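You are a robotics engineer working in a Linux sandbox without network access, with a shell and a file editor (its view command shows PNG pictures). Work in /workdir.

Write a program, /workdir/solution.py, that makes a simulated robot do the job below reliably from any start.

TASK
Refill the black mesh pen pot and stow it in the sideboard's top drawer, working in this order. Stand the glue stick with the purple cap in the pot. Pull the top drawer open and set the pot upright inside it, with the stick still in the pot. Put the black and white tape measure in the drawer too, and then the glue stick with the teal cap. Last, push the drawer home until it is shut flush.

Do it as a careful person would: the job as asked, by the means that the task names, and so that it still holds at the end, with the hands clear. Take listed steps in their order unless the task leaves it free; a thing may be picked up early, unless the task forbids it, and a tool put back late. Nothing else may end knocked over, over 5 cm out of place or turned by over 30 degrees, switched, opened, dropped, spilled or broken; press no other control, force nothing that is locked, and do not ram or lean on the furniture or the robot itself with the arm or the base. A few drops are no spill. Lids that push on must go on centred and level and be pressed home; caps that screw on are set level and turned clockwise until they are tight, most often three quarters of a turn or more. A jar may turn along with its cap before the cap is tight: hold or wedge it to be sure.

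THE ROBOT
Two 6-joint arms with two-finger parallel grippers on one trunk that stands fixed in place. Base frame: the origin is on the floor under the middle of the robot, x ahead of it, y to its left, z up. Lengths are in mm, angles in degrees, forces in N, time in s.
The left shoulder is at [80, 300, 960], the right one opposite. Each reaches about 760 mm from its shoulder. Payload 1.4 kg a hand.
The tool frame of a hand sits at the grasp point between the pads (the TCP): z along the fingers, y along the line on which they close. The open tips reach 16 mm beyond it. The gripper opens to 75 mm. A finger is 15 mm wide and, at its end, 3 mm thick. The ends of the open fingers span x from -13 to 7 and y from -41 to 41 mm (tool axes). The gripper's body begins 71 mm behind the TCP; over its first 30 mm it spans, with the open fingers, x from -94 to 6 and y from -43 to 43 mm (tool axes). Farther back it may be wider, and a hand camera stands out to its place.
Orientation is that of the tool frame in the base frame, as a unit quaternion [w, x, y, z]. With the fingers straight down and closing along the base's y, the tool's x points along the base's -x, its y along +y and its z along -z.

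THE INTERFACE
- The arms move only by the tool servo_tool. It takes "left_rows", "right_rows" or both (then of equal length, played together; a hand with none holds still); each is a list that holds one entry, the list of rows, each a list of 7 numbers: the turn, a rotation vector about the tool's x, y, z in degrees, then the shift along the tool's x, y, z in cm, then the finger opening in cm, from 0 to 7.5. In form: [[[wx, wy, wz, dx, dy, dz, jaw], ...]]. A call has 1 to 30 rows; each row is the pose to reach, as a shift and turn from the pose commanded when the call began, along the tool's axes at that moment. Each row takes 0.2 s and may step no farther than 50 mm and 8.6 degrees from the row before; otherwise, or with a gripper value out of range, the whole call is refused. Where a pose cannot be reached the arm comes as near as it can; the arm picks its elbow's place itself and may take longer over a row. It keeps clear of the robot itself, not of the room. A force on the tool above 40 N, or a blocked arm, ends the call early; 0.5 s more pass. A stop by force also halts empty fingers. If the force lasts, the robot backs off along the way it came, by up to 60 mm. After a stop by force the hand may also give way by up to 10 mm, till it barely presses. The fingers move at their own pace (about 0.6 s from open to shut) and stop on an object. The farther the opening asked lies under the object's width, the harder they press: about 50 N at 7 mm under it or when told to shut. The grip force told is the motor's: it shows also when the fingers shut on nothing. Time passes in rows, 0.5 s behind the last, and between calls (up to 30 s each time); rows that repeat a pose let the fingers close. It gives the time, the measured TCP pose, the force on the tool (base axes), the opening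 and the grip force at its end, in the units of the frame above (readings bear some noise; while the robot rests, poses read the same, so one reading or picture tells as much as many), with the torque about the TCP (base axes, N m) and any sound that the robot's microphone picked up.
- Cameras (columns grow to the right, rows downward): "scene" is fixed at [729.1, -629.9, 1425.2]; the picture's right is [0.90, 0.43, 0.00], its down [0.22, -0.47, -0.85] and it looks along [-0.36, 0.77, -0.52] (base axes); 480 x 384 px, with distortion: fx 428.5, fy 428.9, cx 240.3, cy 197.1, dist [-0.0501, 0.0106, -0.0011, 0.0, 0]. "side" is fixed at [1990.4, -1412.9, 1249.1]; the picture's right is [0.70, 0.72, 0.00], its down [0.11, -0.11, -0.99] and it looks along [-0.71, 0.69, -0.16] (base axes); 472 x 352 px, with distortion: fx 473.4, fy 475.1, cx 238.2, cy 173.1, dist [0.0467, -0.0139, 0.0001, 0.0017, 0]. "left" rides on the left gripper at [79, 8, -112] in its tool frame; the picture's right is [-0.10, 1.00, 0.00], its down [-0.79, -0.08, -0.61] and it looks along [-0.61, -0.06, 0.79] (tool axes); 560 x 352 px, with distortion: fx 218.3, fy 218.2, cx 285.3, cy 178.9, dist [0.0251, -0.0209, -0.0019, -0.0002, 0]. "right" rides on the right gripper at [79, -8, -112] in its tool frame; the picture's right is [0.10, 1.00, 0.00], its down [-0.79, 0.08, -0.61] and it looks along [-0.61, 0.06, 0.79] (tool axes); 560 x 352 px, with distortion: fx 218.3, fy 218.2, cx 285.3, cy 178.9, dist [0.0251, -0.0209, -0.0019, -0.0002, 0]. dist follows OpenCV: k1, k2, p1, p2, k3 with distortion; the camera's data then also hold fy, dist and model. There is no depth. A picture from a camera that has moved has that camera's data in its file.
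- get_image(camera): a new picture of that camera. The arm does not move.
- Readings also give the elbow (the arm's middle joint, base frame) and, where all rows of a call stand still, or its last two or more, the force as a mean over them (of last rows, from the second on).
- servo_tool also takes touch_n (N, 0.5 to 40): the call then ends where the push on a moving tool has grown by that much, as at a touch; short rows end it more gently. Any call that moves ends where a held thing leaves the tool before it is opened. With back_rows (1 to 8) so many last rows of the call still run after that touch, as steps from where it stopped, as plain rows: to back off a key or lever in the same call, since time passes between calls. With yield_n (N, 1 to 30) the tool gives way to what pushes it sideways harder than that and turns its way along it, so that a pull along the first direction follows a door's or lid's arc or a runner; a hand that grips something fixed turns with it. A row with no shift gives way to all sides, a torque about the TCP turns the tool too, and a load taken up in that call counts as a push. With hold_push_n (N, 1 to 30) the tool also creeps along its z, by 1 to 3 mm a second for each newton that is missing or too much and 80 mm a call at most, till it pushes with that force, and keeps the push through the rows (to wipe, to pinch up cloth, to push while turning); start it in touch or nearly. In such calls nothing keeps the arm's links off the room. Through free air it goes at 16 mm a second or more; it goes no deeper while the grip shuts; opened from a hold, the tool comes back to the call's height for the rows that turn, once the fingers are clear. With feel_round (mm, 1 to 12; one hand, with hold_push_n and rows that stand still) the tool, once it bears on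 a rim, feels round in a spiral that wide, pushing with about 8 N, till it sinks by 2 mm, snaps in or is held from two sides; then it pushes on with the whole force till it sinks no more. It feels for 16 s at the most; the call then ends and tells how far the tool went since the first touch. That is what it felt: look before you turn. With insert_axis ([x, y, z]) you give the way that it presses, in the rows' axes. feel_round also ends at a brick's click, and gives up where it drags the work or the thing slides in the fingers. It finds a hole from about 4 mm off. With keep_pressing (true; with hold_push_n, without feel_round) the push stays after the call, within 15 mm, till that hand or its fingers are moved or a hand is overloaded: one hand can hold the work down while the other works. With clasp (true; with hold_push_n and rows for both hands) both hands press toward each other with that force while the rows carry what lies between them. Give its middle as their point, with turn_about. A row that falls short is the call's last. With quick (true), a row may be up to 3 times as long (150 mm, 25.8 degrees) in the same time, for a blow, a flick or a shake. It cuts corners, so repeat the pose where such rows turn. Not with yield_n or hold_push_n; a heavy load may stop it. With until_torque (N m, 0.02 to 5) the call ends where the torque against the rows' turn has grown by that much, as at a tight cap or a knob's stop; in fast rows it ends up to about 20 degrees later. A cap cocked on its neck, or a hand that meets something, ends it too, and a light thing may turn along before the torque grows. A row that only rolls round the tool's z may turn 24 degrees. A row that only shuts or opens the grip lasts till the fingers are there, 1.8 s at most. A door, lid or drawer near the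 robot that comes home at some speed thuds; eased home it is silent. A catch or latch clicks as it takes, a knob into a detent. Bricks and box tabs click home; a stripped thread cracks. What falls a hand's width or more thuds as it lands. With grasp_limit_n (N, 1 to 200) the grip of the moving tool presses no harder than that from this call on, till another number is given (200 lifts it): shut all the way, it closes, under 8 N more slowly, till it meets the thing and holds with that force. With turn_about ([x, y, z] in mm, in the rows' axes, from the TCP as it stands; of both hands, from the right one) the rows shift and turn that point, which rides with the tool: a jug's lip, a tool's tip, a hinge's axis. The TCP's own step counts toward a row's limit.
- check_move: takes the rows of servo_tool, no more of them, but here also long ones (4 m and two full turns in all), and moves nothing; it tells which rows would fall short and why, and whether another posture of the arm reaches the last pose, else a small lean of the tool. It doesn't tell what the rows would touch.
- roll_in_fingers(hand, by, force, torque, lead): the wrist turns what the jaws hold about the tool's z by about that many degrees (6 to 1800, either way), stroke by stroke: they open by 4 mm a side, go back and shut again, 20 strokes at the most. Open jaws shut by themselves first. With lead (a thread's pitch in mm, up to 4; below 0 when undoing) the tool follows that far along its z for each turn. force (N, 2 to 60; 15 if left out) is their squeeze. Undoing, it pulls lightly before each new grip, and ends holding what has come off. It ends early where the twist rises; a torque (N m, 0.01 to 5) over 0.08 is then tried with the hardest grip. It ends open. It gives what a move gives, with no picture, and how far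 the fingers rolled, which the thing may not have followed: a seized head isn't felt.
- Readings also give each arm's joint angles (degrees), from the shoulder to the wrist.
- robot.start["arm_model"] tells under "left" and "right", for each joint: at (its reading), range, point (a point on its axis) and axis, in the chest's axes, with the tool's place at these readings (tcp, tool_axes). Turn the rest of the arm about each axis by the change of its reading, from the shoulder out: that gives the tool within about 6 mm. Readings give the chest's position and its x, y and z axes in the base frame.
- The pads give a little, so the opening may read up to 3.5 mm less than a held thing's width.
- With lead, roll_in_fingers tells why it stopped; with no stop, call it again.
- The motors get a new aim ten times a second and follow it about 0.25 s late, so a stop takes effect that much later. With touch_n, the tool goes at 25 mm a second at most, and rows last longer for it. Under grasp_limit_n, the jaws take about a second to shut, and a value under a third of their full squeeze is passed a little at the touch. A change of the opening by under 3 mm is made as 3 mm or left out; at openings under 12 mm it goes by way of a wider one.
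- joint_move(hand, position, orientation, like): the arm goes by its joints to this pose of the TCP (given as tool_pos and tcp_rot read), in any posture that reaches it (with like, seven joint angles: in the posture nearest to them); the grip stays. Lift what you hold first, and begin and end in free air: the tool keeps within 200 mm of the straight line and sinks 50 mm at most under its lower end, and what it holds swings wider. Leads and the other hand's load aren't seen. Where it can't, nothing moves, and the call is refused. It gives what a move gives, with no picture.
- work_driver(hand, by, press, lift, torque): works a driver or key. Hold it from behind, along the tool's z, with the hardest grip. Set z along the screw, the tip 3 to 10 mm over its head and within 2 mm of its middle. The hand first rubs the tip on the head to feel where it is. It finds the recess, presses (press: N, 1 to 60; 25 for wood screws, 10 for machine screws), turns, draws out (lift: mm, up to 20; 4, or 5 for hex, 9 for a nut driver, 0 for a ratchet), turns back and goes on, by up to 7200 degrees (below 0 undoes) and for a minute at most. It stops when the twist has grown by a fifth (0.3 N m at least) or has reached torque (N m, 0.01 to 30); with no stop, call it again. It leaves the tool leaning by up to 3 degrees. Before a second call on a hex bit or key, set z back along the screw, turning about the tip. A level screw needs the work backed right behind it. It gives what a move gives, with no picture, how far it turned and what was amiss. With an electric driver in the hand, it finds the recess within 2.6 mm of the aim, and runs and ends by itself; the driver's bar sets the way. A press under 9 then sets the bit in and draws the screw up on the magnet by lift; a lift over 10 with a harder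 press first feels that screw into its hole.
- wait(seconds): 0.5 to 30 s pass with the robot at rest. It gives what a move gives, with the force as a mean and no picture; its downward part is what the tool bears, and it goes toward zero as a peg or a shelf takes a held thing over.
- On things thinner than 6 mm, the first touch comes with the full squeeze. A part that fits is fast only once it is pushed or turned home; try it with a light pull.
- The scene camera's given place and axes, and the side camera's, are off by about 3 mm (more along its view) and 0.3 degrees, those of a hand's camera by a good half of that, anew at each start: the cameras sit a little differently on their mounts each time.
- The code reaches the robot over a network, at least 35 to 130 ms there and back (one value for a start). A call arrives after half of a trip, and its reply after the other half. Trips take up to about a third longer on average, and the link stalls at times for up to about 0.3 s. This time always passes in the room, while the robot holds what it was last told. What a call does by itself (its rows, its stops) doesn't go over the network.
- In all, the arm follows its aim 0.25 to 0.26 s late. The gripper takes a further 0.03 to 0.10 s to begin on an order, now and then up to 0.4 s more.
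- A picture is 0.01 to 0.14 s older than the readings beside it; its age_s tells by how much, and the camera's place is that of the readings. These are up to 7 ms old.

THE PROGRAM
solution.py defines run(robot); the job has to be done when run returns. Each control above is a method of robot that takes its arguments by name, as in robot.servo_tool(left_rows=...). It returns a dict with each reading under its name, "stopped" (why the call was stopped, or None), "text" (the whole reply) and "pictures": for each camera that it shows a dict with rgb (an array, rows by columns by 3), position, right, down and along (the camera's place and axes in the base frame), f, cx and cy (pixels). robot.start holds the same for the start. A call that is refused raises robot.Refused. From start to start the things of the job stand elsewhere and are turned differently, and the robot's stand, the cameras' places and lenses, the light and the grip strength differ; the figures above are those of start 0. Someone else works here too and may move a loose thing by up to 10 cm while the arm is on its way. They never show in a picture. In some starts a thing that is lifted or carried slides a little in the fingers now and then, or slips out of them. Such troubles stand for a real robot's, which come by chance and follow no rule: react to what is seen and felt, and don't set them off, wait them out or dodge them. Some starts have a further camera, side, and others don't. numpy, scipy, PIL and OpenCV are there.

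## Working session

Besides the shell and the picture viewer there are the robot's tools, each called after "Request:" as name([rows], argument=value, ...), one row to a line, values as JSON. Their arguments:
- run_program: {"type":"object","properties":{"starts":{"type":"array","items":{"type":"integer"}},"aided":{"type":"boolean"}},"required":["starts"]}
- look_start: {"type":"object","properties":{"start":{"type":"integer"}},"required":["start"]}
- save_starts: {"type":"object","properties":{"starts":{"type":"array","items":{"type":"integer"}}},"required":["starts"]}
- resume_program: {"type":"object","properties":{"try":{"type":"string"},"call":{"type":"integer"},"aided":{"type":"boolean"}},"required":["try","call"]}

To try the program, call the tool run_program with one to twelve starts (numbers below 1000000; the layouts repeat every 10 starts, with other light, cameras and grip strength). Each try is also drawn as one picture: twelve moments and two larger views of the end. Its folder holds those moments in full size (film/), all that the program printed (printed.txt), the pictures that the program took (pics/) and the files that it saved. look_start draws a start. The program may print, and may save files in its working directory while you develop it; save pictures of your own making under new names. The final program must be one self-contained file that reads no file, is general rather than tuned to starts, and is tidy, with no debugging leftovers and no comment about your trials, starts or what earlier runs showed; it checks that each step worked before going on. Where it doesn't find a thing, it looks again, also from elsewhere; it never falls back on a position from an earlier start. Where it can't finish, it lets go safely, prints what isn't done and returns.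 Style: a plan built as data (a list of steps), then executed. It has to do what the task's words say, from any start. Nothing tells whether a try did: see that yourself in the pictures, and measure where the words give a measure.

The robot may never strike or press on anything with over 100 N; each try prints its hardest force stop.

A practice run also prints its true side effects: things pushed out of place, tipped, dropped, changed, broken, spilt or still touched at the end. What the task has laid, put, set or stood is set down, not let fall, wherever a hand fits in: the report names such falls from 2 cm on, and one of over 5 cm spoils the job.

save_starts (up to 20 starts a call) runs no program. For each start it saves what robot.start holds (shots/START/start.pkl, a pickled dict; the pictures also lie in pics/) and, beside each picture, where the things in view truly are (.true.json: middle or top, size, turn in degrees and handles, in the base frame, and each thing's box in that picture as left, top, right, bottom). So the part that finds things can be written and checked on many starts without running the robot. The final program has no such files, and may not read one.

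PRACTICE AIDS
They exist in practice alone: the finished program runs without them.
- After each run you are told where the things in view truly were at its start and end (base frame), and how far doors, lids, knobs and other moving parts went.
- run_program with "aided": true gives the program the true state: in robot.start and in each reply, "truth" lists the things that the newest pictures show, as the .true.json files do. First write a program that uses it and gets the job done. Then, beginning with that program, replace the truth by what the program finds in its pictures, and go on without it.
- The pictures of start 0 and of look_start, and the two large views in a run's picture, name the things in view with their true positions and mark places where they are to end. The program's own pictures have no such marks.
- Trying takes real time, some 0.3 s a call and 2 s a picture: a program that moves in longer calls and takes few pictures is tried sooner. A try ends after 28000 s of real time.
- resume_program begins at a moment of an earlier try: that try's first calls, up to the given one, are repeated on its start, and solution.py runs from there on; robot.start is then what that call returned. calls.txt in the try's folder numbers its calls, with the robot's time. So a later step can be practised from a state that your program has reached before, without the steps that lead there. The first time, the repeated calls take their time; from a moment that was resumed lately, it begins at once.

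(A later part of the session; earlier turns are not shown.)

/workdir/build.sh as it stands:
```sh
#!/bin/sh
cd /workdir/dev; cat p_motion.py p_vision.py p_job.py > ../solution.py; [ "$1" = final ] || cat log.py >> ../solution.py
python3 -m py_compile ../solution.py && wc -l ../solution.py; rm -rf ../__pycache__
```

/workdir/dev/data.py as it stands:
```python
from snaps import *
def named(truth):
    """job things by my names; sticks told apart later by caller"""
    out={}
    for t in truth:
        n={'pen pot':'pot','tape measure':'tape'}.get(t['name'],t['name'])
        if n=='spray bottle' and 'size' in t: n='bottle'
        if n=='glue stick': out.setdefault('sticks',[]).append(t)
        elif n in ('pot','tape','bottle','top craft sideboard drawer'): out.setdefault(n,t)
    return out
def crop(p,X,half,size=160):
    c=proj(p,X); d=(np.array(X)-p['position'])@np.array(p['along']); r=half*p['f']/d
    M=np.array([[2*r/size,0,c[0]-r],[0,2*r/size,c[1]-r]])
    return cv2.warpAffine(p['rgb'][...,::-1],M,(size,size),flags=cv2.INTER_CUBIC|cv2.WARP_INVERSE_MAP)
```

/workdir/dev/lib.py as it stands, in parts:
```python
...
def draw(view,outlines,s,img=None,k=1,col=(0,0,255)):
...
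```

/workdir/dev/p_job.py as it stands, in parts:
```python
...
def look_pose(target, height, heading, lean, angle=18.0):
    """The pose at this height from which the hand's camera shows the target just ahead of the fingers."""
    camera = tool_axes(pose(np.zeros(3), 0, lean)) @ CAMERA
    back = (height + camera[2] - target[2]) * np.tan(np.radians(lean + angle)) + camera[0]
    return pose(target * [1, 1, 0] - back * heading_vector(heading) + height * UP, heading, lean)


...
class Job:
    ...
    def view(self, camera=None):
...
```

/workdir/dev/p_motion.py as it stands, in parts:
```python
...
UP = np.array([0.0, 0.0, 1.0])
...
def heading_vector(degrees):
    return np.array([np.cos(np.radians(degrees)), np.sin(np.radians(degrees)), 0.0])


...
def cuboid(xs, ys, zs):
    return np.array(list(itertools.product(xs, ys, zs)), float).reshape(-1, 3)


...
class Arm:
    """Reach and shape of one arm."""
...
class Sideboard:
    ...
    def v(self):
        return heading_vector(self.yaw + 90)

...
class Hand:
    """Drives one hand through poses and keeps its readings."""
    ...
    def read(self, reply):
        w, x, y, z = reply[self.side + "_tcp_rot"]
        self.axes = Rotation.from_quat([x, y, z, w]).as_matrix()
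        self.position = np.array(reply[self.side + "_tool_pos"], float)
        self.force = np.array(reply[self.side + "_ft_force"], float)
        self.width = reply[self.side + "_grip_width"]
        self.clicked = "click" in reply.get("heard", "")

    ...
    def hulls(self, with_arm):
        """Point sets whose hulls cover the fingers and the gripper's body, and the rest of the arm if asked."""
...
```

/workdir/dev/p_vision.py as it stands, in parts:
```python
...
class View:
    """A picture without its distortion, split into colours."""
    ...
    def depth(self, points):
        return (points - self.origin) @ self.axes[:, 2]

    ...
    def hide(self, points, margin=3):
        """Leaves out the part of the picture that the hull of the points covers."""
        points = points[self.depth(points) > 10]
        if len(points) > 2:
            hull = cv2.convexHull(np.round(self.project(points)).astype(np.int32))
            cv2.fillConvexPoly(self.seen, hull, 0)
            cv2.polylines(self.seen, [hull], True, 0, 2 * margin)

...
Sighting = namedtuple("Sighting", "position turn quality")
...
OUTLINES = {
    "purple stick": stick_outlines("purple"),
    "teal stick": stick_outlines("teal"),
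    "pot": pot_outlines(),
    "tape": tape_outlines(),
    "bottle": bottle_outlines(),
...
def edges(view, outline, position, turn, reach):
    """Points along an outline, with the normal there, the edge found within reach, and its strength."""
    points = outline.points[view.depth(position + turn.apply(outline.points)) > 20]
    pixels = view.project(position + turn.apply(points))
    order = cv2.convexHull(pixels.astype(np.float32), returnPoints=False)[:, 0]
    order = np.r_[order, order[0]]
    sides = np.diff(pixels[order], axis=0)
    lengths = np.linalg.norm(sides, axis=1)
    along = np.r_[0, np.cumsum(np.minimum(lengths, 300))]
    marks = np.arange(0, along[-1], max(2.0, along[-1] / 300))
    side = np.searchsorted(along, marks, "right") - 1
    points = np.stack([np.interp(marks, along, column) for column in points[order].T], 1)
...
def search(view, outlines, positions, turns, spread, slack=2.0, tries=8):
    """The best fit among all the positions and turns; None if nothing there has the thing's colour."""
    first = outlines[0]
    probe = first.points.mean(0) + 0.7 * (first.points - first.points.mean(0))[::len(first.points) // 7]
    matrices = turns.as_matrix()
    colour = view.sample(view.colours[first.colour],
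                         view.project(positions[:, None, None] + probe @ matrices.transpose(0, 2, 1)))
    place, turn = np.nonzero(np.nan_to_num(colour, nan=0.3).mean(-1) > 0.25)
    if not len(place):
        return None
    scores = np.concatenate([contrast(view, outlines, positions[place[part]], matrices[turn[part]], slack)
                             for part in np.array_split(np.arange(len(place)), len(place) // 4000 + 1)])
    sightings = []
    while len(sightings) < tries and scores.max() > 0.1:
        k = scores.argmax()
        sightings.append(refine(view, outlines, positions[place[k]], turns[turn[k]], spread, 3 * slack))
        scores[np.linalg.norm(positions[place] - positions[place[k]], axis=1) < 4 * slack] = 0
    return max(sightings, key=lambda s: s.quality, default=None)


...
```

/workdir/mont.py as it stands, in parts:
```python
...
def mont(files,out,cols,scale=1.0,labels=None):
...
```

```bash
cd /workdir && cat dev/p_job.py
```

```text
# ---------------------------------------------------------------- planning

Kind = namedtuple("Kind", "grip_height opening widths release sure")
STICK = Kind(grip_height=86.0, opening=62.0, widths=(17.0, 28.0), release=10.0, sure=0.5)
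KINDS = {"purple stick": STICK, "teal stick": STICK,
         "pot": Kind(grip_height=89.0, opening=30.0, widths=(1.5, 10.0), release=17.0, sure=0.45),
         "tape": Kind(grip_height=46.0, opening=72.0, widths=(26.0, 38.0), release=16.0, sure=0.6)}


class Grasp(namedtuple("Grasp", "name heading lean side height")):
    """The hand's attitude, and how far to the left of the thing's axis and above its foot the pads sit."""

    def at(self, foot, above=0.0):
        beside = self.side * heading_vector(self.heading + 90)
        return pose(foot + beside + (self.height + above) * UP, self.heading, self.lean)

    def load(self):
        """Spheres round the held thing, in tool axes."""
        if self.name == "pot":
            centres, radius = ring(26, 15, 50, 85, count=8), 15
        elif self.name == "tape":
            centres, radius = cuboid((-19, 0, 19), (0,), (18, 50)), 18
        else:
            centres, radius = cuboid((0,), (0,), (13, 38, 62, 85)), 13
        hand = self._replace(heading=0).at(np.zeros(3))
        return np.c_[(centres - hand[:3]) @ tool_axes(hand), np.full(len(centres), radius)]


def thing_solids(name, sighting):
    """The room that a thing takes up."""
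    tiers = {"pot": [(0, 40, 0, 102)], "tape": [(22, 17, 0, 67)],
             "bottle": [(24, 29, 0, 135), (16, 24, 0, 165), (0, 22, 0, 200), (40, 19, 195, 275)]}
    z = sighting.position[2]
    return [solid(sighting.position, yaw_of(sighting.turn), (half, 0), (z + low, z + high), radius)
            for half, radius, low, high in tiers.get(name, [(0, STICK_R, 0, STICK_H)])]


def margins(arm, poses, opening, solids, load=None):
    """For each pose, the degrees to spare at the joints and the gap between the arm and the solids."""
    flat = poses.reshape(-1, 6)
    spare, links, radii = arm.solve(flat)
    spheres = np.vstack([*arm.spheres(opening), *([] if load is None else [load])])
    centres = flat[:, None, :3] + spheres[:, :3] @ tool_axes(flat).transpose(0, 2, 1)
    gap = np.minimum((distance(centres, solids) - spheres[:, 3]).min(1), (distance(links, solids) - radii).min(1))
    return spare.reshape(poses.shape[:-1]), gap.reshape(poses.shape[:-1])


def merit(arm, ways, opening, solids, load=None):
    """Rates each way, a row of poses. Below zero it is out of reach or runs into something."""
    spare, gap = (values.min(1) for values in margins(arm, np.asarray(ways), opening, solids, load))
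    return 30 + np.minimum(gap, 35) + np.minimum(spare, 12) - 200 * (spare < 3) - 100 * (gap < 2)


def look_pose(target, height, heading, lean, angle=18.0):
    """The pose at this height from which the hand's camera shows the target just ahead of the fingers."""
    camera = tool_axes(pose(np.zeros(3), 0, lean)) @ CAMERA
    back = (height + camera[2] - target[2]) * np.tan(np.radians(lean + angle)) + camera[0]
    return pose(target * [1, 1, 0] - back * heading_vector(heading) + height * UP, heading, lean)


def grasp_look(grasp, foot):
    return look_pose(grasp.at(foot, -35)[:3], foot[2] + 150, grasp.heading, grasp.lean)


def lifted(arm, p):
    """A pose above p that carries a thing clear of the others."""
    return shifted(p, 130 * UP - 30 * heading_vector(arm.azimuth(p)))


CAMERA = np.array([79.0, 0.0, -112.0])


# ---------------------------------------------------------------- the job

class Job:
    def __init__(self, robot):
        self.robot = robot
        self.hands = [Hand(robot, "left"), Hand(robot, "right")]
        self.hand = self.hands[0]
        self.board = None
        self.things = {}
        self.clutter = np.zeros((0, 3))
        self.stick_offset = None
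        self.grasp = None

    # Looking

    def view(self, camera=None):
        camera = camera or self.hand.side
        view = View(self.robot.get_image(camera=camera)["pictures"][camera])
        for hand in self.hands:
            for hull in hand.hulls(with_arm=hand.side != camera):
                view.hide(hull)
        view.on_hand = camera == self.hand.side
        return view

    def spot(self, name, view, radius=None, sure=None):
        """Looks for a thing within the radius of where it was last seen, or all over the top."""
        if radius is None:
            places = self.board.point(*cuboid(np.arange(-TOP_U, TOP_U, 6), np.arange(*TOP_V, 6), (TOP_Z,)).T)
        else:
            steps = np.arange(-radius, radius + 1, 5)
            x, y, z = self.things[name].position
            places = cuboid(x + steps, y + steps, (TOP_Z if z > KNOB_Z else FLOOR_Z,))
        if view.on_hand:
            places = np.vstack([places + z * UP for z in (-12, 0, 12)])
        if name == "tape" and "pot" in self.things:
            places = places[np.linalg.norm(places - self.things["pot"].position, axis=1) > 45]
        front = np.degrees(np.arctan2(-view.axes[1, 2], -view.axes[0, 2]))
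        turns = yaws(*range(0, 360, 15)) if name in ("tape", "bottle") else yaws(front)
        spread = (30, 30, 10, 3, 3, 30) if view.on_hand else (30, 30, 2, 1, 1, 30)
        found = search(view, OUTLINES[name], places, turns, spread, 3.0 if view.on_hand else 2.0)
        if found is None or found.quality < (sure or KINDS[name].sure):
            return False
        self.things[name] = stood_up(found, self.hand.position if view.on_hand else found.position)
        return True

    def spot_stick_in_pot(self, view):
        """Finds the purple cap within the pot's rim."""
        foot = self.things["pot"].position
        steps = np.arange(-32, 33, 4)
        places = cuboid(steps, steps, (POT_FLOOR, POT_FLOOR - 10))
        places = places[np.hypot(places[:, 0], places[:, 1]) < 33]
        cap = search(view, OUTLINES["purple stick"][:1], foot + places, yaws(0), (10, 10, 4, 10, 10, 1), 3.0, 3)
        if cap is None or cap.quality < 0.4:
            return False
        self.stick_offset = (cap.position + cap.turn.apply(90 * UP) - foot) * [1, 1, 0]
        return True

    def on_top(self):
        return [name for name, thing in self.things.items() if name in KINDS and thing.position[2] > KNOB_Z]

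    def viewpoints(self):
        """Views of the whole top: from the scene camera, then from the hands at places along its front."""
        for hand in self.hands:
            self.travel(hand, hand.rest)
        yield self.view("scene")
        for u in (-300, 0, -550, 300):
            target = self.board.point(u, 200.0, TOP_Z)
            self.use_nearest(target)
            poses = [look_pose(target, 1030, self.hand.arm.azimuth(target), lean, 22) for lean in range(0, 41, 5)]
            merits = merit(self.hand.arm, [[p] for p in poses], 75, self.solids()) - np.arange(len(poses))
            if merits.max() > 0:
                self.travel(self.hand, poses[merits.argmax()])
                yield self.view()

    def seek(self, *names):
        missing = list(names)
        for view in self.viewpoints():
            missing = [name for name in missing if not self.spot(name, view)]
            if not missing:
                return
        raise Trouble("cannot find the " + " or the ".join(missing))

    # Moving

    def solids(self, without=None):
        parts = [TRUNK] + (self.board.solids() if self.board else [])
        for name, sighting in self.things.items():
            if name != without:
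                parts += thing_solids(name, sighting)
        return parts

    def use(self, hand):
        if hand is not self.hand:
            self.travel(self.hand, self.hand.rest)
        self.hand = hand

    def use_nearest(self, point):
        self.use(min(self.hands, key=lambda hand: np.linalg.norm(point - hand.arm.base)))

    def travel(self, hand, goal):
        """Takes the hand to the goal by the way with the most room."""
        start, held = hand.aim, self.grasp if hand is self.hand else None
        if np.abs(goal - start).max() < 1:
            return

        def raised(p, height, back):
            lean = p[4] if held else np.clip(p[4], 15, 45)
            return pose([*(p[:3] - back * heading_vector(hand.arm.azimuth(p)))[:2], max(height, p[2])], p[3], lean)

        def rating(route):
            way = np.vstack([line(a, b) for a, b in zip([start] + route, route)])
            spare, gap = margins(hand.arm, way, max(hand.width, hand.jaw), self.solids(held and held.name),
                                 held and held.load())
            from_ends = np.minimum(*(np.linalg.norm(way[:, :3] - p[:3], axis=1) for p in (start, goal)))
            gap = gap + np.maximum(0, 25 - 0.4 * from_ends)
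            return min(gap.min(), 40) + min(spare.min(), 6) - 200 * (spare.min() < 1) - 0.15 * len(way)

        routes = [[goal]]
        for height, back in itertools.product((860, 930, 980, 1030, 1070), (0, 50, 110, -50)):
            first, last = raised(start, height, back), raised(goal, height, back)
            routes += [[first, last, goal], [first, goal], [last, goal]]
        arrived = hand.move(*max(routes, key=rating), speed=120 if held else 180)
        self.check_grip()
        if not arrived:
            raise Trouble(f"the {hand.side} arm was stopped on its way")

    def check_grip(self):
        if self.grasp and self.hand.width < KINDS[self.grasp.name].widths[0]:
            name, self.grasp = self.grasp.name, None
            raise Trouble(f"the {name} slipped out of the fingers")

    # Taking and setting down

    def plan_grasp(self, name, plan_drop):
        """The grasp with the most room, both here and where the thing is to go."""
        arm, kind, thing = self.hand.arm, KINDS[name], self.things[name]
        ahead = arm.azimuth(thing.position)
        if name == "tape":
            headings = [arm.unwound(yaw_of(thing.turn) + turn, thing.position) for turn in (0, 180)]
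        else:
            headings = ahead + np.arange(-100, 101, 10)
        solids, options = self.solids(name), []
        for side, lean in itertools.product((-POT_R, POT_R) if name == "pot" else (0,), range(0, 51, 5)):
            grasps = [Grasp(name, heading, lean, side, kind.grip_height) for heading in headings]
            ways = [[g.at(thing.position), g.at(thing.position, 40), grasp_look(g, thing.position),
                     lifted(arm, g.at(thing.position))] for g in grasps]
            merits = merit(arm, ways, kind.opening, solids) - 0.05 * np.abs(np.array(headings) - ahead)
            if name == "pot" and self.stick_offset is not None:
                merits += [min(np.linalg.norm(self.stick_offset - 0.55 * side * heading_vector(g.heading + 90)), 28)
                           for g in grasps]
            grasp = grasps[merits.argmax()]
            if merits.max() > -50:
                options.append((merits.max() + plan_drop(grasp)[0] - 0.4 * abs(lean - 20), grasp))
        if not options:
            raise Trouble(f"the {name} is out of reach")
        return max(options, key=lambda option: option[0])[1]

    def look_over(self, name):
        """Finds a thing and its neighbours with the hand's camera. Tells whether it stands where it stood."""
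        view, before = self.view(), dict(self.things)
        if not self.spot(name, view, 140):
            self.seek(name)
            return False
        shift = self.things[name].position - before[name].position
        stayed = np.linalg.norm(shift) < 45
        if stayed:
            # The others were placed by the same camera, so they share this offset.
            self.things.update({other: thing._replace(position=thing.position + shift * [1, 1, 0])
                                for other, thing in before.items() if other != name and thing.position[2] > KNOB_Z})
        for other in set(self.on_top()) - {name, self.grasp and self.grasp.name}:
            self.spot(other, view, 140, sure=0.7)
        if name == "pot" and not self.grasp:
            self.spot_stick_in_pot(view)
        return stayed

    def close_in(self, grasp):
        """Brings the open fingers round the thing, steering by the hand's camera."""
        hand, name = self.hand, grasp.name
        self.travel(hand, grasp.at(self.things[name].position, 50))
        for above, within in ((38, 6.0), (0, 4.0)):
            for _ in range(3):
                aimed = self.things[name].position
                if not hand.settle(grasp.at(aimed, above)) or not self.spot(name, self.view(), 20, sure=0.4):
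                    return False
                off = grasp.at(self.things[name].position, above)[:3] - hand.position
                if np.linalg.norm(off * [1, 1, 0.6]) < within:
                    break
            if np.linalg.norm(off) > 12:
                return False
        return True

    def pick(self, name, plan_drop):
        kind = KINDS[name]
        for _ in range(6):
            self.use_nearest(self.things[name].position)
            hand = self.hand
            grasp = self.plan_grasp(name, plan_drop)
            hand.jaw = kind.opening
            self.travel(hand, grasp_look(grasp, self.things[name].position))
            if not self.look_over(name):
                continue
            grasp = self.plan_grasp(name, plan_drop)
            if self.close_in(grasp):
                hand.grip(0)
                if kind.widths[0] < hand.width < kind.widths[1]:
                    break
                hand.grip(kind.opening)
            hand.move(shifted(hand.aim, 70 * UP), speed=60)
        else:
            raise Trouble(f"cannot get hold of the {name}")
        self.grasp = grasp._replace(height=hand.position[2] - TOP_Z)
        for goal, speed in ((shifted(hand.aim, 30 * UP), 50), (lifted(hand.arm, hand.aim), 100)):
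            hand.move(goal, speed=speed)
            self.check_grip()

    def set_down(self, foot):
        """Lowers the held thing until it bears, lets go and lifts the fingers clear."""
        hand, grasp = self.hand, self.grasp
        while hand.aim[2] > grasp.at(foot, 26)[2]:
            lag = hand.position[2] - hand.aim[2]
            hand.move(shifted(hand.aim, -min(hand.aim[2] - grasp.at(foot, 20)[2], 45) * UP), speed=60)
            self.check_grip()
            if hand.position[2] - hand.aim[2] > max(lag, 0) + 14:
                hand.move(shifted(hand.aim, 70 * UP), speed=60)
                raise Trouble(f"the {grasp.name} met something on the way down")
        heights = [hand.position[2]]
        while len(heights) < 4 or heights[-4] - heights[-1] > 3.5:
            if heights[-1] < grasp.at(foot, -35)[2]:
                raise Trouble(f"found nothing under the {grasp.name}")
            hand.move(shifted(hand.aim, -4 * UP), speed=40)
            self.check_grip()
            heights.append(hand.position[2])
        hand.move(shifted(hand.aim, 6 * UP), speed=40)
        hand.grip(hand.width + KINDS[grasp.name].release)
        self.things[grasp.name] = Sighting(foot, yaws(grasp.heading)[0], 1.0)
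        self.grasp = None
        hand.move(shifted(hand.aim, 65 * UP), speed=60)

    # The stick into the pot

    def plan_insertion(self, grasp):
        arm, foot = self.hand.arm, self.things["pot"].position + POT_FLOOR * UP
        turns = np.arange(-90, 91, 10)
        grasps = [grasp._replace(heading=arm.azimuth(foot) + turn) for turn in turns]
        ways = [[g.at(foot), g.at(foot, 120), self.pot_look(g)] for g in grasps]
        solids = [part for name, thing in self.things.items() if name not in ("pot", grasp.name)
                  for part in thing_solids(name, thing)] + self.board.solids()
        merits = merit(arm, ways, 34, solids) - 0.05 * np.abs(turns)
        return merits.max(), grasps[merits.argmax()]

    def pot_look(self, grasp):
        foot = self.things["pot"].position
        return look_pose(foot + 50 * UP, grasp.at(foot, 130)[2], grasp.heading, grasp.lean, 13)

    def fill_pot(self, name):
        if not self.grasp:
            self.pick(name, self.plan_insertion)
        hand = self.hand
        for _ in range(5):
            self.grasp = self.plan_insertion(self.grasp)[1]
            self.travel(hand, self.pot_look(self.grasp))
            if not self.look_over("pot"):
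                continue
            hand.settle(shifted(self.grasp.at(self.things["pot"].position, 122),
                                -35 * heading_vector(self.grasp.heading)), speed=90)
            self.check_grip()
            if self.spot("pot", self.view(), 20, sure=0.35):
                break
        else:
            raise Trouble("cannot get over the pot")
        foot = self.things["pot"].position
        hand.settle(self.grasp.at(foot, 118))
        grasp = self.grasp
        self.set_down(np.r_[foot[:2], TOP_Z + POT_FLOOR])
        del self.things[name]
        self.travel(hand, grasp_look(grasp, foot))

    def pot_filled(self, name):
        view = self.view()
        return self.spot("pot", view, 140) and self.spot_stick_in_pot(view)

    # The drawer

    def use_drawer_hand(self):
        """Takes the arm that points most nearly along the drawer's travel."""
        knob = self.board.point(0.0, 0.0, KNOB_Z)
        self.use(min(self.hands, key=lambda hand: abs(wrap(hand.arm.azimuth(knob) - self.board.yaw - 90))))

    def spot_knob(self, knob, outlines, reach, sure):
        """Looks for the knob within reach (u, v, z) of the place given."""
        board = self.board
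        steps = cuboid(*(np.arange(-r, r + 1, step) for r, step in zip(reach, (6, 20, 6))))
        turns = Rotation.from_euler("ZY", [(board.yaw, roll) for roll in (-3, 0, 3)], degrees=True)
        found = search(self.view(), OUTLINES[outlines], knob + board.point(*steps.T) - board.origin, turns,
                       (30, 30, 30, 4, 4, 4), 4.0, 4)
        return found.position if found and found.quality > sure else None

    def face_front(self, back):
        board = self.board
        self.travel(self.hand, pose(board.point(0.0, -back, KNOB_Z + 100), board.yaw + 90, 45))

    def attitudes(self):
        arm, ahead = self.hand.arm, self.board.yaw + 90
        return [np.array([ahead - arm.sign * turn, lean, bank]) for turn, lean, bank in
                itertools.product((-5, 0, 5, 10), (57, 62, 67, 72), range(-45, 46, 9))]

    def pull_length(self, start):
        """How far the arm can draw the knob back from this pose."""
        lengths = np.arange(0, 286, 5)
        spare, gap = margins(self.hand.arm, np.array([shifted(start, -d * self.board.v) for d in lengths]), 40, [TRUNK])
        return lengths[max(np.argmin(np.r_[(spare > 3) & (gap > 10), False]) - 1, 0)]

    def open_drawer(self):
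        self.use_drawer_hand()
        hand, board = self.hand, self.board
        hand.jaw = 62.0
        knob = board.point(0.0, -board.pulled, KNOB_Z)
        if board.pulled < 20:
            for back in (220, 260):
                self.face_front(back)
                knob = self.spot_knob(board.point(0.0, 0.0, KNOB_Z), "knobs", (300, 0, 54), 0.55)
                if knob is not None:
                    break
            else:
                raise Trouble("cannot find the drawer's knob")
            board.origin = board.point(board.local(knob)[0], 0.0, 0.0)
            knob = board.point(0.0, 0.0, knob[2])
        poses = np.array([np.r_[board.point(0.0, -4.0, KNOB_Z), attitude] for attitude in self.attitudes()])
        spare, gap = margins(hand.arm, poses, 62, board.solids(knob=False))
        merits = (np.minimum([self.pull_length(p) for p in poses], 270) + 4 * np.minimum(gap, 4)
                  + np.minimum(spare, 10) - 0.2 * np.abs(poses[:, 5]))
        attitude = poses[merits.argmax(), 3:]
        self.travel(hand, np.r_[knob - 85 * board.v, attitude])
        for short in (85, 38, 4):
            for _ in range(3):
                hand.settle(np.r_[knob - short * board.v, attitude])
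                knob = self.spot_knob(knob, "knob", (42, 20, 42) if short > 50 else (18, 0, 18), 0.4)
                if knob is None:
                    hand.move(shifted(hand.aim, (short - 85) * board.v), speed=60)
                    raise Trouble("lost sight of the drawer's knob")
                if np.linalg.norm(knob - short * board.v - hand.position) < 4 + short / 4:
                    break
        hand.grip(0)
        if abs(hand.width - KNOB_WIDTH) < 5:
            start = hand.position
            hand.move(shifted(hand.aim, -min(self.pull_length(hand.aim), 285 - board.pulled) * board.v), speed=80)
            hand.move(shifted(hand.aim, 0.6 * ((hand.position - hand.aim[:3]) @ board.v) * board.v), speed=40)
            board.pulled += (start - hand.position) @ board.v
        held = abs(hand.width - KNOB_WIDTH) < 5
        hand.grip(70)
        away = np.cross(hand.axes[:, 1], board.v)
        away *= np.sign(away[2]) / np.linalg.norm(away)
        hand.move(shifted(hand.aim, 50 * away - 14 * board.v), speed=60)
        self.travel(hand, hand.rest)
        if not held:
            raise Trouble("the fingers did not hold the drawer's knob")

    def look_into_drawer(self):
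        board = self.board
        middle = board.point(0.0, (INSIDE_V[0] - board.pulled) / 2, FLOOR_Z)
        self.use_nearest(self.things[(self.on_top() or ["pot"])[0]].position)
        self.travel(self.hand, look_pose(middle, 900, self.hand.arm.azimuth(middle), 5, 16))
        return self.view()

    def drawer_open(self):
        """Measures the opening as the arm that is to fill the drawer sees it."""
        view, board = self.look_into_drawer(), self.board
        top = sight_panel(view, board, (-300, 300), (TOP_V[0], 200), (TOP_Z - 22, TOP_Z))
        front = sight_panel(view, board, (-228, 228), np.array([22, 42]) - board.pulled, (690, 777))
        if top is None or front is None:
            return False
        board.origin, board.pulled = board.point(0.0, top, 0.0), board.pulled + top - front
        self.clutter = sight_clutter(view, board)
        return board.pulled > 180

    def plan_place(self, grasp, wish):
        """The clear place on the drawer's floor nearest to the wish, and the heading for it."""
        arm, board = self.hand.arm, self.board
        places = cuboid(range(-130, 131, 20), np.arange(100, min(board.pulled - 20, 230), 15), (FLOOR_Z,))
        feet = board.point(*(places - [0, board.pulled, 0]).T)
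        room = np.linalg.norm(feet[:, None] - self.clutter, axis=2).min(1, initial=70)
        liking = 0.5 * room - 0.08 * np.linalg.norm(places[:, :2] - wish, axis=1)
        options = [(k, grasp._replace(heading=arm.azimuth(feet[k]) + turn), liking[k] - 0.03 * abs(turn))
                   for k in np.argsort(-liking)[:50] for turn in (-30, -15, 0, 15, 30)]
        ways = [[g.at(feet[k], above) for above in (0, 50, 100, 170, 260)] for k, g, _ in options]
        opening = sum(KINDS[grasp.name].widths) / 2 + KINDS[grasp.name].release
        merits = merit(arm, ways, opening, self.solids(grasp.name), grasp.load()) + [o[2] for o in options]
        k, grasp, _ = options[merits.argmax()]
        return merits.max(), grasp, feet[k]

    def stow(self, name, wish):
        if not self.grasp:
            self.pick(name, lambda grasp: self.plan_place(grasp, wish))
        rating, self.grasp, foot = self.plan_place(self.grasp, wish)
        if rating < 0:
            raise Trouble(f"no room for the {name} in the drawer")
        hand, over = self.hand, self.grasp.at(foot, 260)
        self.travel(hand, over)
        hand.move(self.grasp.at(foot, 110), speed=90)
        hand.settle(self.grasp.at(foot, 65))
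        self.check_grip()
        self.set_down(foot)
        hand.move(over, speed=120)

    def stowed(self, name, wish):
        view, foot = self.look_into_drawer(), self.things[name]
        found = self.spot(name, view, 50, sure=0.33) and (name != "pot" or self.spot_stick_in_pot(view))
        self.things[name] = foot
        return found

    def shut_drawer(self):
        """Pushes on the drawer's front with the shut fingertips, and eases it home."""
        self.use_drawer_hand()
        hand, board = self.hand, self.board
        lead = 4.0
        starts = np.array([np.r_[board.point(u, lead - board.pulled - 45, z), attitude] for attitude in self.attitudes()
                           for u, z in ((0, 715), (60, 680), (-60, 680), (110, 700), (-110, 700))])
        ways = np.array([[shifted(p, d * board.v) for d in np.linspace(0, board.pulled + 75, 6)] for p in starts])
        shut = Sideboard(board.origin, board.yaw)
        ends = np.array([shifted(p, (board.pulled + 45) * board.v) for p in starts])
        merits = (merit(hand.arm, ways, 0, [TRUNK]) + 3 * np.minimum(margins(hand.arm, ends, 0, shut.solids())[1], 5)
                  - 0.2 * np.abs(starts[:, 5]) - 0.03 * np.abs(board.local(starts[:, :3])[:, 0]))
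        start = starts[merits.argmax()]
        hand.jaw = 0.0
        self.travel(hand, start)
        hand.move(shifted(start, min(70, board.pulled) * board.v), speed=35)
        hand.move(shifted(start, max(board.pulled + 10, 0) * board.v), speed=60)
        self.home = False
        for _ in range(30):
            done = hand.move(shifted(hand.aim, 4 * board.v), speed=20)
            self.home |= hand.clicked
            if not done or hand.force @ board.v < -26:
                break
        board.pulled = 0.0
        hand.move(shifted(hand.aim, -90 * board.v), speed=60)

    def drawer_shut(self):
        self.hand.jaw = 62.0
        self.face_front(220)
        return self.home

    # Start and end

    def clear_hands(self):
        for hand in self.hands:
            self.travel(hand, hand.rest)

    def find_sideboard(self):
        for hand in self.hands:
            hand.move(shifted(hand.aim, max(0, 1000 - hand.aim[2]) * UP), hand.rest)
        found = sight_sideboard(self.view("scene"))
        self.board = Sideboard(found.position * [1, 1, 0], yaw_of(found.turn))

    def find_things(self):
        self.spot("bottle", self.view("scene"), sure=0.3)
        self.seek("pot", "purple stick", "teal stick", "tape")


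Step = namedtuple("Step", "words action check arguments", defaults=(None, ()))

PLAN = [
    Step("find the sideboard", Job.find_sideboard),
    Step("find the things on it", Job.find_things),
    Step("stand the purple glue stick in the pot", Job.fill_pot, Job.pot_filled, ("purple stick",)),
    Step("pull the top drawer open", Job.open_drawer, Job.drawer_open),
    Step("set the pot in the drawer", Job.stow, Job.stowed, ("pot", (70, 135))),
    Step("put the tape measure in the drawer", Job.stow, Job.stowed, ("tape", (-40, 185))),
    Step("put the teal glue stick in the drawer", Job.stow, Job.stowed, ("teal stick", (-55, 115))),
    Step("push the drawer shut", Job.shut_drawer, Job.drawer_shut),
    Step("take the hands clear", Job.clear_hands),
]


def run(robot):
    job = Job(robot)
    for step in PLAN:
        step.action(job, *step.arguments)
        if step.check and not step.check(job, *step.arguments):
            print("check failed:", step.words)
```

```bash
cd /workdir && cat dev/log.py && cat runs/007_start0/log.txt && ls runs/007_start0 && cat dev/lib.py dev/snaps.py
```

```text
# ==== practice logging ====
import pickle, traceback, functools
LOG = open('log.txt', 'w'); STATE = dict(depth=0, n=0, calls=0)
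def fmt(x):
    if isinstance(x, Sighting): return 'S(%s yaw%.0f tilt%.0f q%.2f)' % (fmt(x.position), yaw_of(x.turn), np.degrees(np.arccos(min(1, x.turn.apply(UP)[2]))), x.quality)
    if isinstance(x, np.ndarray): return '[' + ' '.join('%.1f' % v for v in x.ravel()[:6]) + ']'
    if isinstance(x, (float, np.floating)): return '%.1f' % x
    if isinstance(x, (tuple, list)): return '(' + ','.join(fmt(v) for v in x[:6]) + ')'
    if isinstance(x, Hand): return x.side
    if isinstance(x, (str, int, bool, np.bool_, np.integer)) or x is None: return str(x)
    return '.'
def log(t): LOG.write(' ' * STATE['depth'] + t + '\n'); LOG.flush()
def traced(cls, name, enter=True, extra=None):
    f = getattr(cls, name)
    @functools.wraps(f)
    def g(self, *a, **k):
        if enter: log('> %s %s' % (name, fmt(a)))
        STATE['depth'] += 1
        try: r = f(self, *a, **k)
        except Trouble as e:
            if not getattr(e, 'told', 0): log('!! TROUBLE %s' % e); e.told = 1
            raise
        finally: STATE['depth'] -= 1
        if r is not None or not enter or extra: log('< %s %s %s %s' % (name, '' if enter else fmt(a), fmt(r), extra(self, *a) if extra else ''))
        return r
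    setattr(cls, name, g)
for n in 'seek look_over close_in pick set_down travel'.split(): traced(Job, n)
for n in 'plan_grasp spot_knob'.split(): traced(Job, n, False)
traced(Job, 'spot', False, lambda s, n, *a: fmt(s.things.get(n)) + ' raw ' + fmt(STATE.get('raw')))
traced(Job, 'spot_stick_in_pot', False, lambda s, *a: fmt(s.stick_offset) + ' raw ' + fmt(STATE.get('raw')))
_search = search
def search(*a, **k): STATE['raw'] = r = _search(*a, **k); return r
_panel = sight_panel
def sight_panel(*a): r = _panel(*a); log('panel %s' % fmt(r)); return r
def stepped(f):
    def g(job, *a):
        log('=== %s %s' % (f.__name__, fmt(a))); r = f(job, *a)
        log('=== %s -> %s board %s' % (f.__name__, r, job.board and fmt((job.board.origin, job.board.yaw, job.board.pulled)))); return r
    return g
PLAN = [s._replace(action=stepped(s.action), check=s.check and stepped(s.check)) for s in PLAN]
_play = Hand.play
def play(self, poses):
    r = _play(self, poses); o = STATE['reply']
    log('%s #%d t%.0f aim %s err %s F %s w%.1f %s %s%s' % (self.side[0], STATE['calls'], o['clock'], fmt(poses[-1]), fmt(self.position - poses[-1][:3]), fmt(self.force), self.width, o.get('heard', ''), o['stopped'] or '', '' if r else ' RESYNC'))
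    return r
Hand.play = play
_init = Job.__init__
def init(self, robot): _init(self, robot); STATE['job'] = self
Job.__init__ = init
class Proxy:
    def __init__(s, r): s.r = r; s.start = r.start; s.Refused = r.Refused
    def servo_tool(s, **k): STATE['calls'] += 1; STATE['reply'] = o = s.r.servo_tool(**k); return o
    def get_image(s, camera):
        STATE['calls'] += 1; STATE['n'] += 1; o = dict(s.r.get_image(camera=camera)); j = STATE['job']
        o['arms'] = {h.side: dict(p=h.position, R=h.axes, width=h.width, aim=h.aim) for h in j.hands}
        o['board'] = j.board and (j.board.origin, j.board.yaw, j.board.pulled); o['things'] = {k: (t.position, t.turn.as_quat()) for k, t in j.things.items()}
        pickle.dump(o, open('snap_%03d_%s_x.pkl' % (STATE['n'], camera), 'wb')); log('snap %d %s' % (STATE['n'], camera))
        for t in o.get('truth', []):
            if t['name'] in ('glue stick', 'pen pot', 'tape measure'): log('   T %s %s tilt %s z %s' % (t['name'], t['centre'], t.get('tilt'), t.get('foot_top_z')))
        return o
_run = run
def run(robot):
    try: _run(Proxy(robot))
    except Exception: log(traceback.format_exc()); print(traceback.format_exc()[-600:])
=== find_sideboard ()
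l #1 t3 aim [270.0 390.0 1040.0 20.0 20.0 0.0] err [0.7 0.8 1.1] F [2.4 -0.9 1.0] w75.0  
r #2 t6 aim [270.0 -390.0 1040.0 -20.0 20.0 0.0] err [1.4 1.0 0.3] F [2.1 0.4 2.5] w75.0  
snap 1 scene
=== find_sideboard -> None board ([558.2 83.4 -0.0],-45.2,0.0)
=== find_things ()
snap 2 scene
< spot (bottle,.) True S([627.6 530.2 800.1] yaw-40 tilt0 q0.67) raw S([627.6 530.2 800.1] yaw-40 tilt1 q0.67)
> seek (pot,purple stick,teal stick,tape)
 > travel (left,[270.0 390.0 1040.0 20.0 20.0 0.0])
 > travel (right,[270.0 -390.0 1040.0 -20.0 20.0 0.0])
 snap 3 scene
 < spot (pot,.) True S([600.3 260.9 801.2] yaw-54 tilt0 q1.00) raw S([600.3 260.9 801.2] yaw-54 tilt1 q1.00)
 < spot (purple stick,.) True S([563.3 484.8 800.1] yaw-54 tilt0 q0.89) raw S([563.3 484.8 800.1] yaw-54 tilt0 q0.89)
 < spot (teal stick,.) True S([462.8 498.9 799.8] yaw-66 tilt0 q0.84) raw S([462.8 498.9 799.8] yaw-66 tilt0 q0.84)
 < spot (tape,.) True S([316.3 457.0 800.4] yaw-6 tilt0 q0.97) raw S([316.3 457.0 800.4] yaw-6 tilt0 q0.97)
=== find_things -> None board ([558.2 83.4 -0.0],-45.2,0.0)
=== fill_pot (purple stick)
> pick (purple stick,.)
 < plan_grasp (purple stick,.) (purple stick,40.2,40,0,86.0) 
 > travel (left,[500.7 432.0 950.1 40.2 40.0 0.0])
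  l #6 t17 aim [500.7 432.0 950.1 40.2 40.0 0.0] err [-0.6 0.5 0.8] F [-0.8 1.1 0.3] w62.1  
 > look_over (purple stick)
  snap 4 left
  < spot (purple stick,.,140) True S([579.7 486.1 799.3] yaw-174 tilt0 q0.86) raw S([574.3 481.8 795.1] yaw-175 tilt3 q0.86)
  < spot (teal stick,.,140) True S([472.5 491.3 797.4] yaw-144 tilt0 q0.75) raw S([471.9 488.5 796.4] yaw-144 tilt1 q0.75)
  < spot (pot,.,140) False S([616.7 262.2 801.2] yaw-54 tilt0 q1.00) raw S([619.5 256.0 797.1] yaw-165 tilt1 q0.35)
  < spot (tape,.,140) False S([332.7 458.3 800.4] yaw-6 tilt0 q0.97) raw S([445.3 478.7 798.9] yaw-34 tilt0 q0.25)
 < look_over  True 
 < plan_grasp (purple stick,.) (purple stick,39.7,40,0,86.0) 
 > close_in ((purple stick,39.7,40,0,86.0))
  > travel (left,[579.7 486.1 935.3 39.7 40.0 0.0])
   l #8 t24 aim [579.7 486.1 935.3 39.7 40.0 0.0] err [-0.5 -1.0 2.9] F [-4.3 -1.4 -0.8] w62.1  
  l #9 t25 aim [579.7 486.1 923.3 39.7 40.0 0.0] err [0.5 -0.5 6.8] F [1.0 -0.4 2.3] w62.1  
  l #10 t26 aim [579.3 486.6 916.5 39.7 40.0 0.0] err [0.5 -0.8 7.2] F [0.6 -0.1 2.1] w62.1  
  snap 5 left
  < spot (purple stick,.,20) True S([572.9 481.3 797.8] yaw-160 tilt0 q0.68) raw S([570.4 479.3 798.0] yaw-160 tilt2 q0.68)
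  l #12 t28 aim [572.9 481.3 921.8 39.7 40.0 0.0] err [-1.0 0.6 -10.1] F [5.2 2.1 -0.2] w62.1  
  l #13 t29 aim [573.9 480.8 931.8 39.7 40.0 0.0] err [-2.4 0.0 -12.0] F [-1.1 -0.9 -2.1] w62.1  
  snap 6 left
  < spot (purple stick,.,20) True S([573.7 479.0 798.9] yaw-132 tilt0 q0.74) raw S([571.9 478.3 798.9] yaw-132 tilt1 q0.74)
  l #15 t32 aim [573.7 479.0 884.9 39.7 40.0 0.0] err [0.9 2.4 8.2] F [-0.4 0.6 1.5] w62.1  
  l #16 t33 aim [572.9 476.7 876.7 39.7 40.0 0.0] err [0.9 1.7 6.1] F [0.6 0.1 1.8] w62.1  
  snap 7 left
  < spot (purple stick,.,20) True S([575.4 480.4 797.5] yaw-146 tilt0 q0.72) raw S([572.7 478.5 797.5] yaw-146 tilt2 q0.72)
 < close_in  True 
 l #18 t35 aim [572.9 476.7 876.7 39.7 40.0 0.0] err [0.3 1.6 5.0] F [-0.8 -0.3 0.3] w23.1  
 l #19 t37 aim [572.9 476.7 906.7 39.7 40.0 0.0] err [-3.5 -0.1 -13.0] F [-1.4 -0.5 -2.5] w23.1  
 l #20 t40 aim [544.5 466.9 1006.7 39.7 40.0 0.0] err [-0.8 1.3 -11.9] F [-0.2 0.5 -2.9] w23.1  
> travel (left,[488.5 270.9 1012.9 -3.9 40.0 0.0])
 l #21 t43 aim [488.5 270.9 1012.9 -3.9 40.0 0.0] err [1.2 2.0 -5.0] F [3.0 0.1 1.2] w23.1  
> look_over (pot)
 snap 8 left
 < spot (pot,.,140) True S([596.0 255.0 799.0] yaw173 tilt0 q0.51) raw S([601.9 252.2 802.3] yaw173 tilt2 q0.51)
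Traceback (most recent call last):
  File "solution.py", line 1142, in run
    try: _run(Proxy(robot))
         ~~~~^^^^^^^^^^^^^^
  File "solution.py", line 1075, in run
    step.action(job, *step.arguments)
    ~~~~~~~~~~~^^^^^^^^^^^^^^^^^^^^^^
  File "solution.py", line 1116, in g
    log('=== %s %s' % (f.__name__, fmt(a))); r = f(job, *a)
                                                 ~^^^^^^^^^
  File "solution.py", line 860, in fill_pot
    if not self.look_over("pot"):
           ~~~~~~~~~~~~~~^^^^^^^
  File "solution.py", line 1098, in g
    try: r = f(self, *a, **k)
             ~^^^^^^^^^^^^^^^
  File "solution.py", line 769, in look_over
    self.spot(other, view, 140, sure=0.7)
    ~~~~~~~~~^^^^^^^^^^^^^^^^^^^^^^^^^^^^
  File "solution.py", line 1098, in g
    try: r = f(self, *a, **k)
             ~^^^^^^^^^^^^^^^
  File "solution.py", line 638, in spot
    found = search(view, OUTLINES[name], places, turns, spread, 3.0 if view.on_hand else 2.0)
  File "solution.py", line 1111, in search
    def search(*a, **k): STATE['raw'] = r = _search(*a, **k); return r
                                            ~~~~~~~^^^^^^^^^
  File "solution.py", line 472, in search
    sightings.append(refine(view, outlines, positions[place[k]], turns[turn[k]], spread, 3 * slack))
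                     ~~~~~~^^^^^^^^^^^^^^^^^^^^^^^^^^^^^^^^^^^^^^^^^^^^^^^^^^^^^^^^^^^^^^^^^^^^^^^^
  File "solution.py", line 443, in refine
    found = [edges(view, outline, place, rotation, reach) for outline in shown]
             ~~~~~^^^^^^^^^^^^^^^^^^^^^^^^^^^^^^^^^^^^^^^
  File "solution.py", line 402, in edges
    order = cv2.convexHull(pixels.astype(np.float32), returnPoints=False)[:, 0]
            ~~~~~~~~~~~~~~~~~~~~~~~~~~~~~~~~~~~~~~~~~~~~~~~~~~~~~~~~~~~~~^^^^^^
TypeError: 'NoneType' object is not subscriptable

calls.txt
film
film.png
log.txt
pics
printed.txt
snap_001_scene_x.pkl
snap_002_scene_x.pkl
snap_003_scene_x.pkl
snap_004_left_x.pkl
snap_005_left_x.pkl
snap_006_left_x.pkl
snap_007_left_x.pkl
snap_008_left_x.pkl
solution.py
from data import *
import time
class DBG:
    move=staticmethod(lambda *a:None)
for f in ('p_motion','p_vision'): exec(compile(open(f'/workdir/dev/{f}.py').read(),f,'exec'),globals())
np.set_printoptions(precision=1,suppress=True,linewidth=220)
STARTS=list(range(11))+list(range(12,20))
def draw(view,outlines,s,img=None,k=1,col=(0,0,255)):
    if img is None:
        img=(view.rgb[...,::-1]*np.where(view.seen,1,.6)[...,None]+np.where(view.seen,0,40)[...,None]*np.array([1,0,0])).astype(np.uint8)
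        if k!=1: img=cv2.resize(img,None,fx=k,fy=k,interpolation=cv2.INTER_CUBIC)
    if s is None: return img
    for o in outlines:
        if o.facing is not None and facing(view,s.position,s.turn.apply(o.facing))<.5: continue
        P=s.position+s.turn.apply(o.points); P=P[view.depth(P)>20]
        h=cv2.convexHull((((view.project(P)+.5)*k-.5)*16).astype(np.int32)); cv2.polylines(img,[h],True,col,1,cv2.LINE_AA,4)
    return img
def hide_arms(v,p,arms,cam):
    for side,a in arms.items():
        cover(v,a['p'],a['R'],a['width'])
        if side!=cam:
            h,b,pt=Rotation.from_matrix(a['R']).as_euler('ZXY',degrees=True); A=Arm(side)
            _,links,r=A.solve(pose(a['p'],h,wrap(180-pt),b)[None]); 
            for c,rr in zip(links[0],r): v.hide(c+rr*.75*cuboid(*[(-1,1)]*3))
            for x,y,z,rr in A.spheres(a['width'])[1]: v.hide(a['p']+a['R']@[x,y,z]+rr*.75*cuboid(*[(-1,1)]*3))
def start_arms(st):
    return {s:dict(p=np.array(st[s+'_tool_pos']),R=Rotation.from_quat(np.roll(st[s+'_tcp_rot'],-1)).as_matrix(),width=75.) for s in ('left','right')}
def foot(t): return np.array([*t['centre'][:2],t['foot_top_z'][0]],float)
TURNS={'tape':yaws(*range(0,360,15)),'bottle':yaws(*range(0,360,20))}
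def turns_for(n,v): return TURNS.get(n,yaws(np.degrees(np.arctan2(-v.axes[1,2],-v.axes[0,2]))))
from util import *
def snaps(run,pat='*'):
    for f in sorted(glob.glob(f'/workdir/runs/{run}*/snap_{pat}.pkl')):
        o=pickle.load(open(f,'rb')); yield f,o,list(o['pictures'].values())[0]
if __name__=='__main__':
    S=list(snaps(sys.argv[1],sys.argv[4] if len(sys.argv)>4 else '*'))
    if len(sys.argv)>5: S=[S[int(i)] for i in sys.argv[5].split(',')]
    mont([p['rgb'][...,::-1].copy() for f,o,p in S],'/workdir/view/a.png',int(sys.argv[2]),float(sys.argv[3]),labels=[f.split('/')[-2][3:]+f.split('snap')[-1][:-4] for f,o,p in S])
```

```bash
cd /workdir/dev && python3 - <<'E'
import re
s=open('p_vision.py').read()
s=s.replace("""    place, turn = np.nonzero(np.nan_to_num(colour, nan=0.3).mean(-1) > 0.25)
""","""    in_view = (view.depth(positions + first.points.mean(0)) > 50)[:, None] & ~np.isnan(colour).all(-1)
    place, turn = np.nonzero(in_view & (np.nan_to_num(colour, nan=0.3).mean(-1) > 0.25))
""")
s=s.replace("""    points = outline.points[view.depth(position + turn.apply(outline.points)) > 20]
""","""    depths = view.depth(position + turn.apply(outline.points))
    points = outline.points[depths >= min(20, np.sort(depths)[-3])]
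""")
open('p_vision.py','w').write(s)
E
cat >> lib.py <<'E'
def snap_view(o,cam=None):
    cam=cam or list(o['pictures'])[0]; v=View(o['pictures'][cam]); v.on_hand=cam!='scene'
    for side,a in o['arms'].items():
        h=Hand.__new__(Hand); h.side=side; h.arm=Arm(side); h.position=a['p']; h.axes=a['R']; h.width=a['width']; h.aim=a['aim']
        for hull in h.hulls(side!=cam): v.hide(hull)
    return v
def load(run,n):
    f=glob.glob(f'/workdir/runs/{run}*/snap_{n:03d}_*.pkl')[0]; return pickle.load(open(f,'rb'))
def thing(o,n): p,q=o['things'][n]; return Sighting(p,Rotation.from_quat(q),1)
E
cat > show.py <<'E'
# show.py RUN cols scale n,n,n : snaps with the things as known AFTER each snap (from the next snap)
from lib import *
from util import mont
run,cols,k=sys.argv[1],int(sys.argv[2]),float(sys.argv[3]); ims=[];L=[]
for n in map(int,sys.argv[4].split(',')):
    o=load(run,n); v=snap_view(o); img=draw(v,[],None,k=k)
    if len(sys.argv)>5:
        try: o2=load(run,n+1)
        except IndexError: o2=o
        for name in o2['things']:
            s=thing(o2,name)
            if v.depth(s.position)>60:
                try: draw(v,OUTLINES[name],s,img,k)
                except Exception as e: pass
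    ims.append(img);L.append(str(n))
mont(ims,'/workdir/view/a.png',cols,1,labels=L)
E
python3 show.py 007 2 1.2 4,6,7,8 && cd .. && ./build.sh
```

```text
1145 ../solution.py
```

View /workdir/view/a.png

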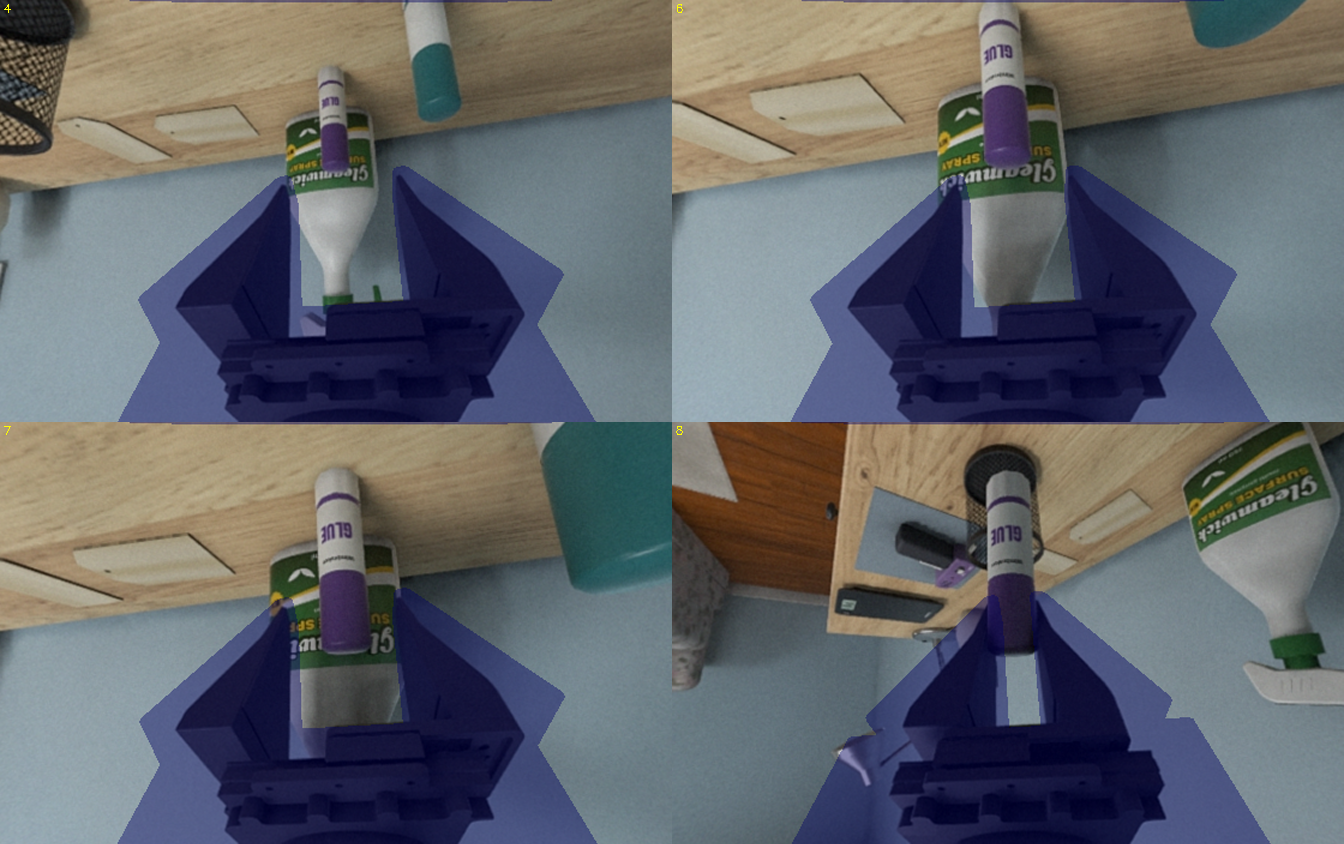

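```bash
cd /workdir/dev && python3 - <<'E'
s=open('p_job.py').read()
s=s.replace("""                view.hide(hull)
        view.on_hand""","""                view.hide(hull)
        if self.grasp:
            load = self.grasp.load()
            corners = load[:, None, :3] + 0.85 * load[:, None, 3:] * cuboid(*[(-1, 1)] * 3)
            view.hide(self.hand.position + corners.reshape(-1, 3) @ self.hand.axes.T, 2)
        view.on_hand""")
s=s.replace("""        foot = self.things["pot"].position
        return look_pose(foot + 50 * UP, grasp""","""        \"\"\"A pose from which the pot shows beside the held stick.\"\"\"
        foot = self.things["pot"].position - 75 * heading_vector(grasp.heading + 90)
        return look_pose(foot + 50 * UP, grasp""")
open('p_job.py','w').write(s)
E
cd .. && ./build.sh
```

```text
1150 ../solution.py
```

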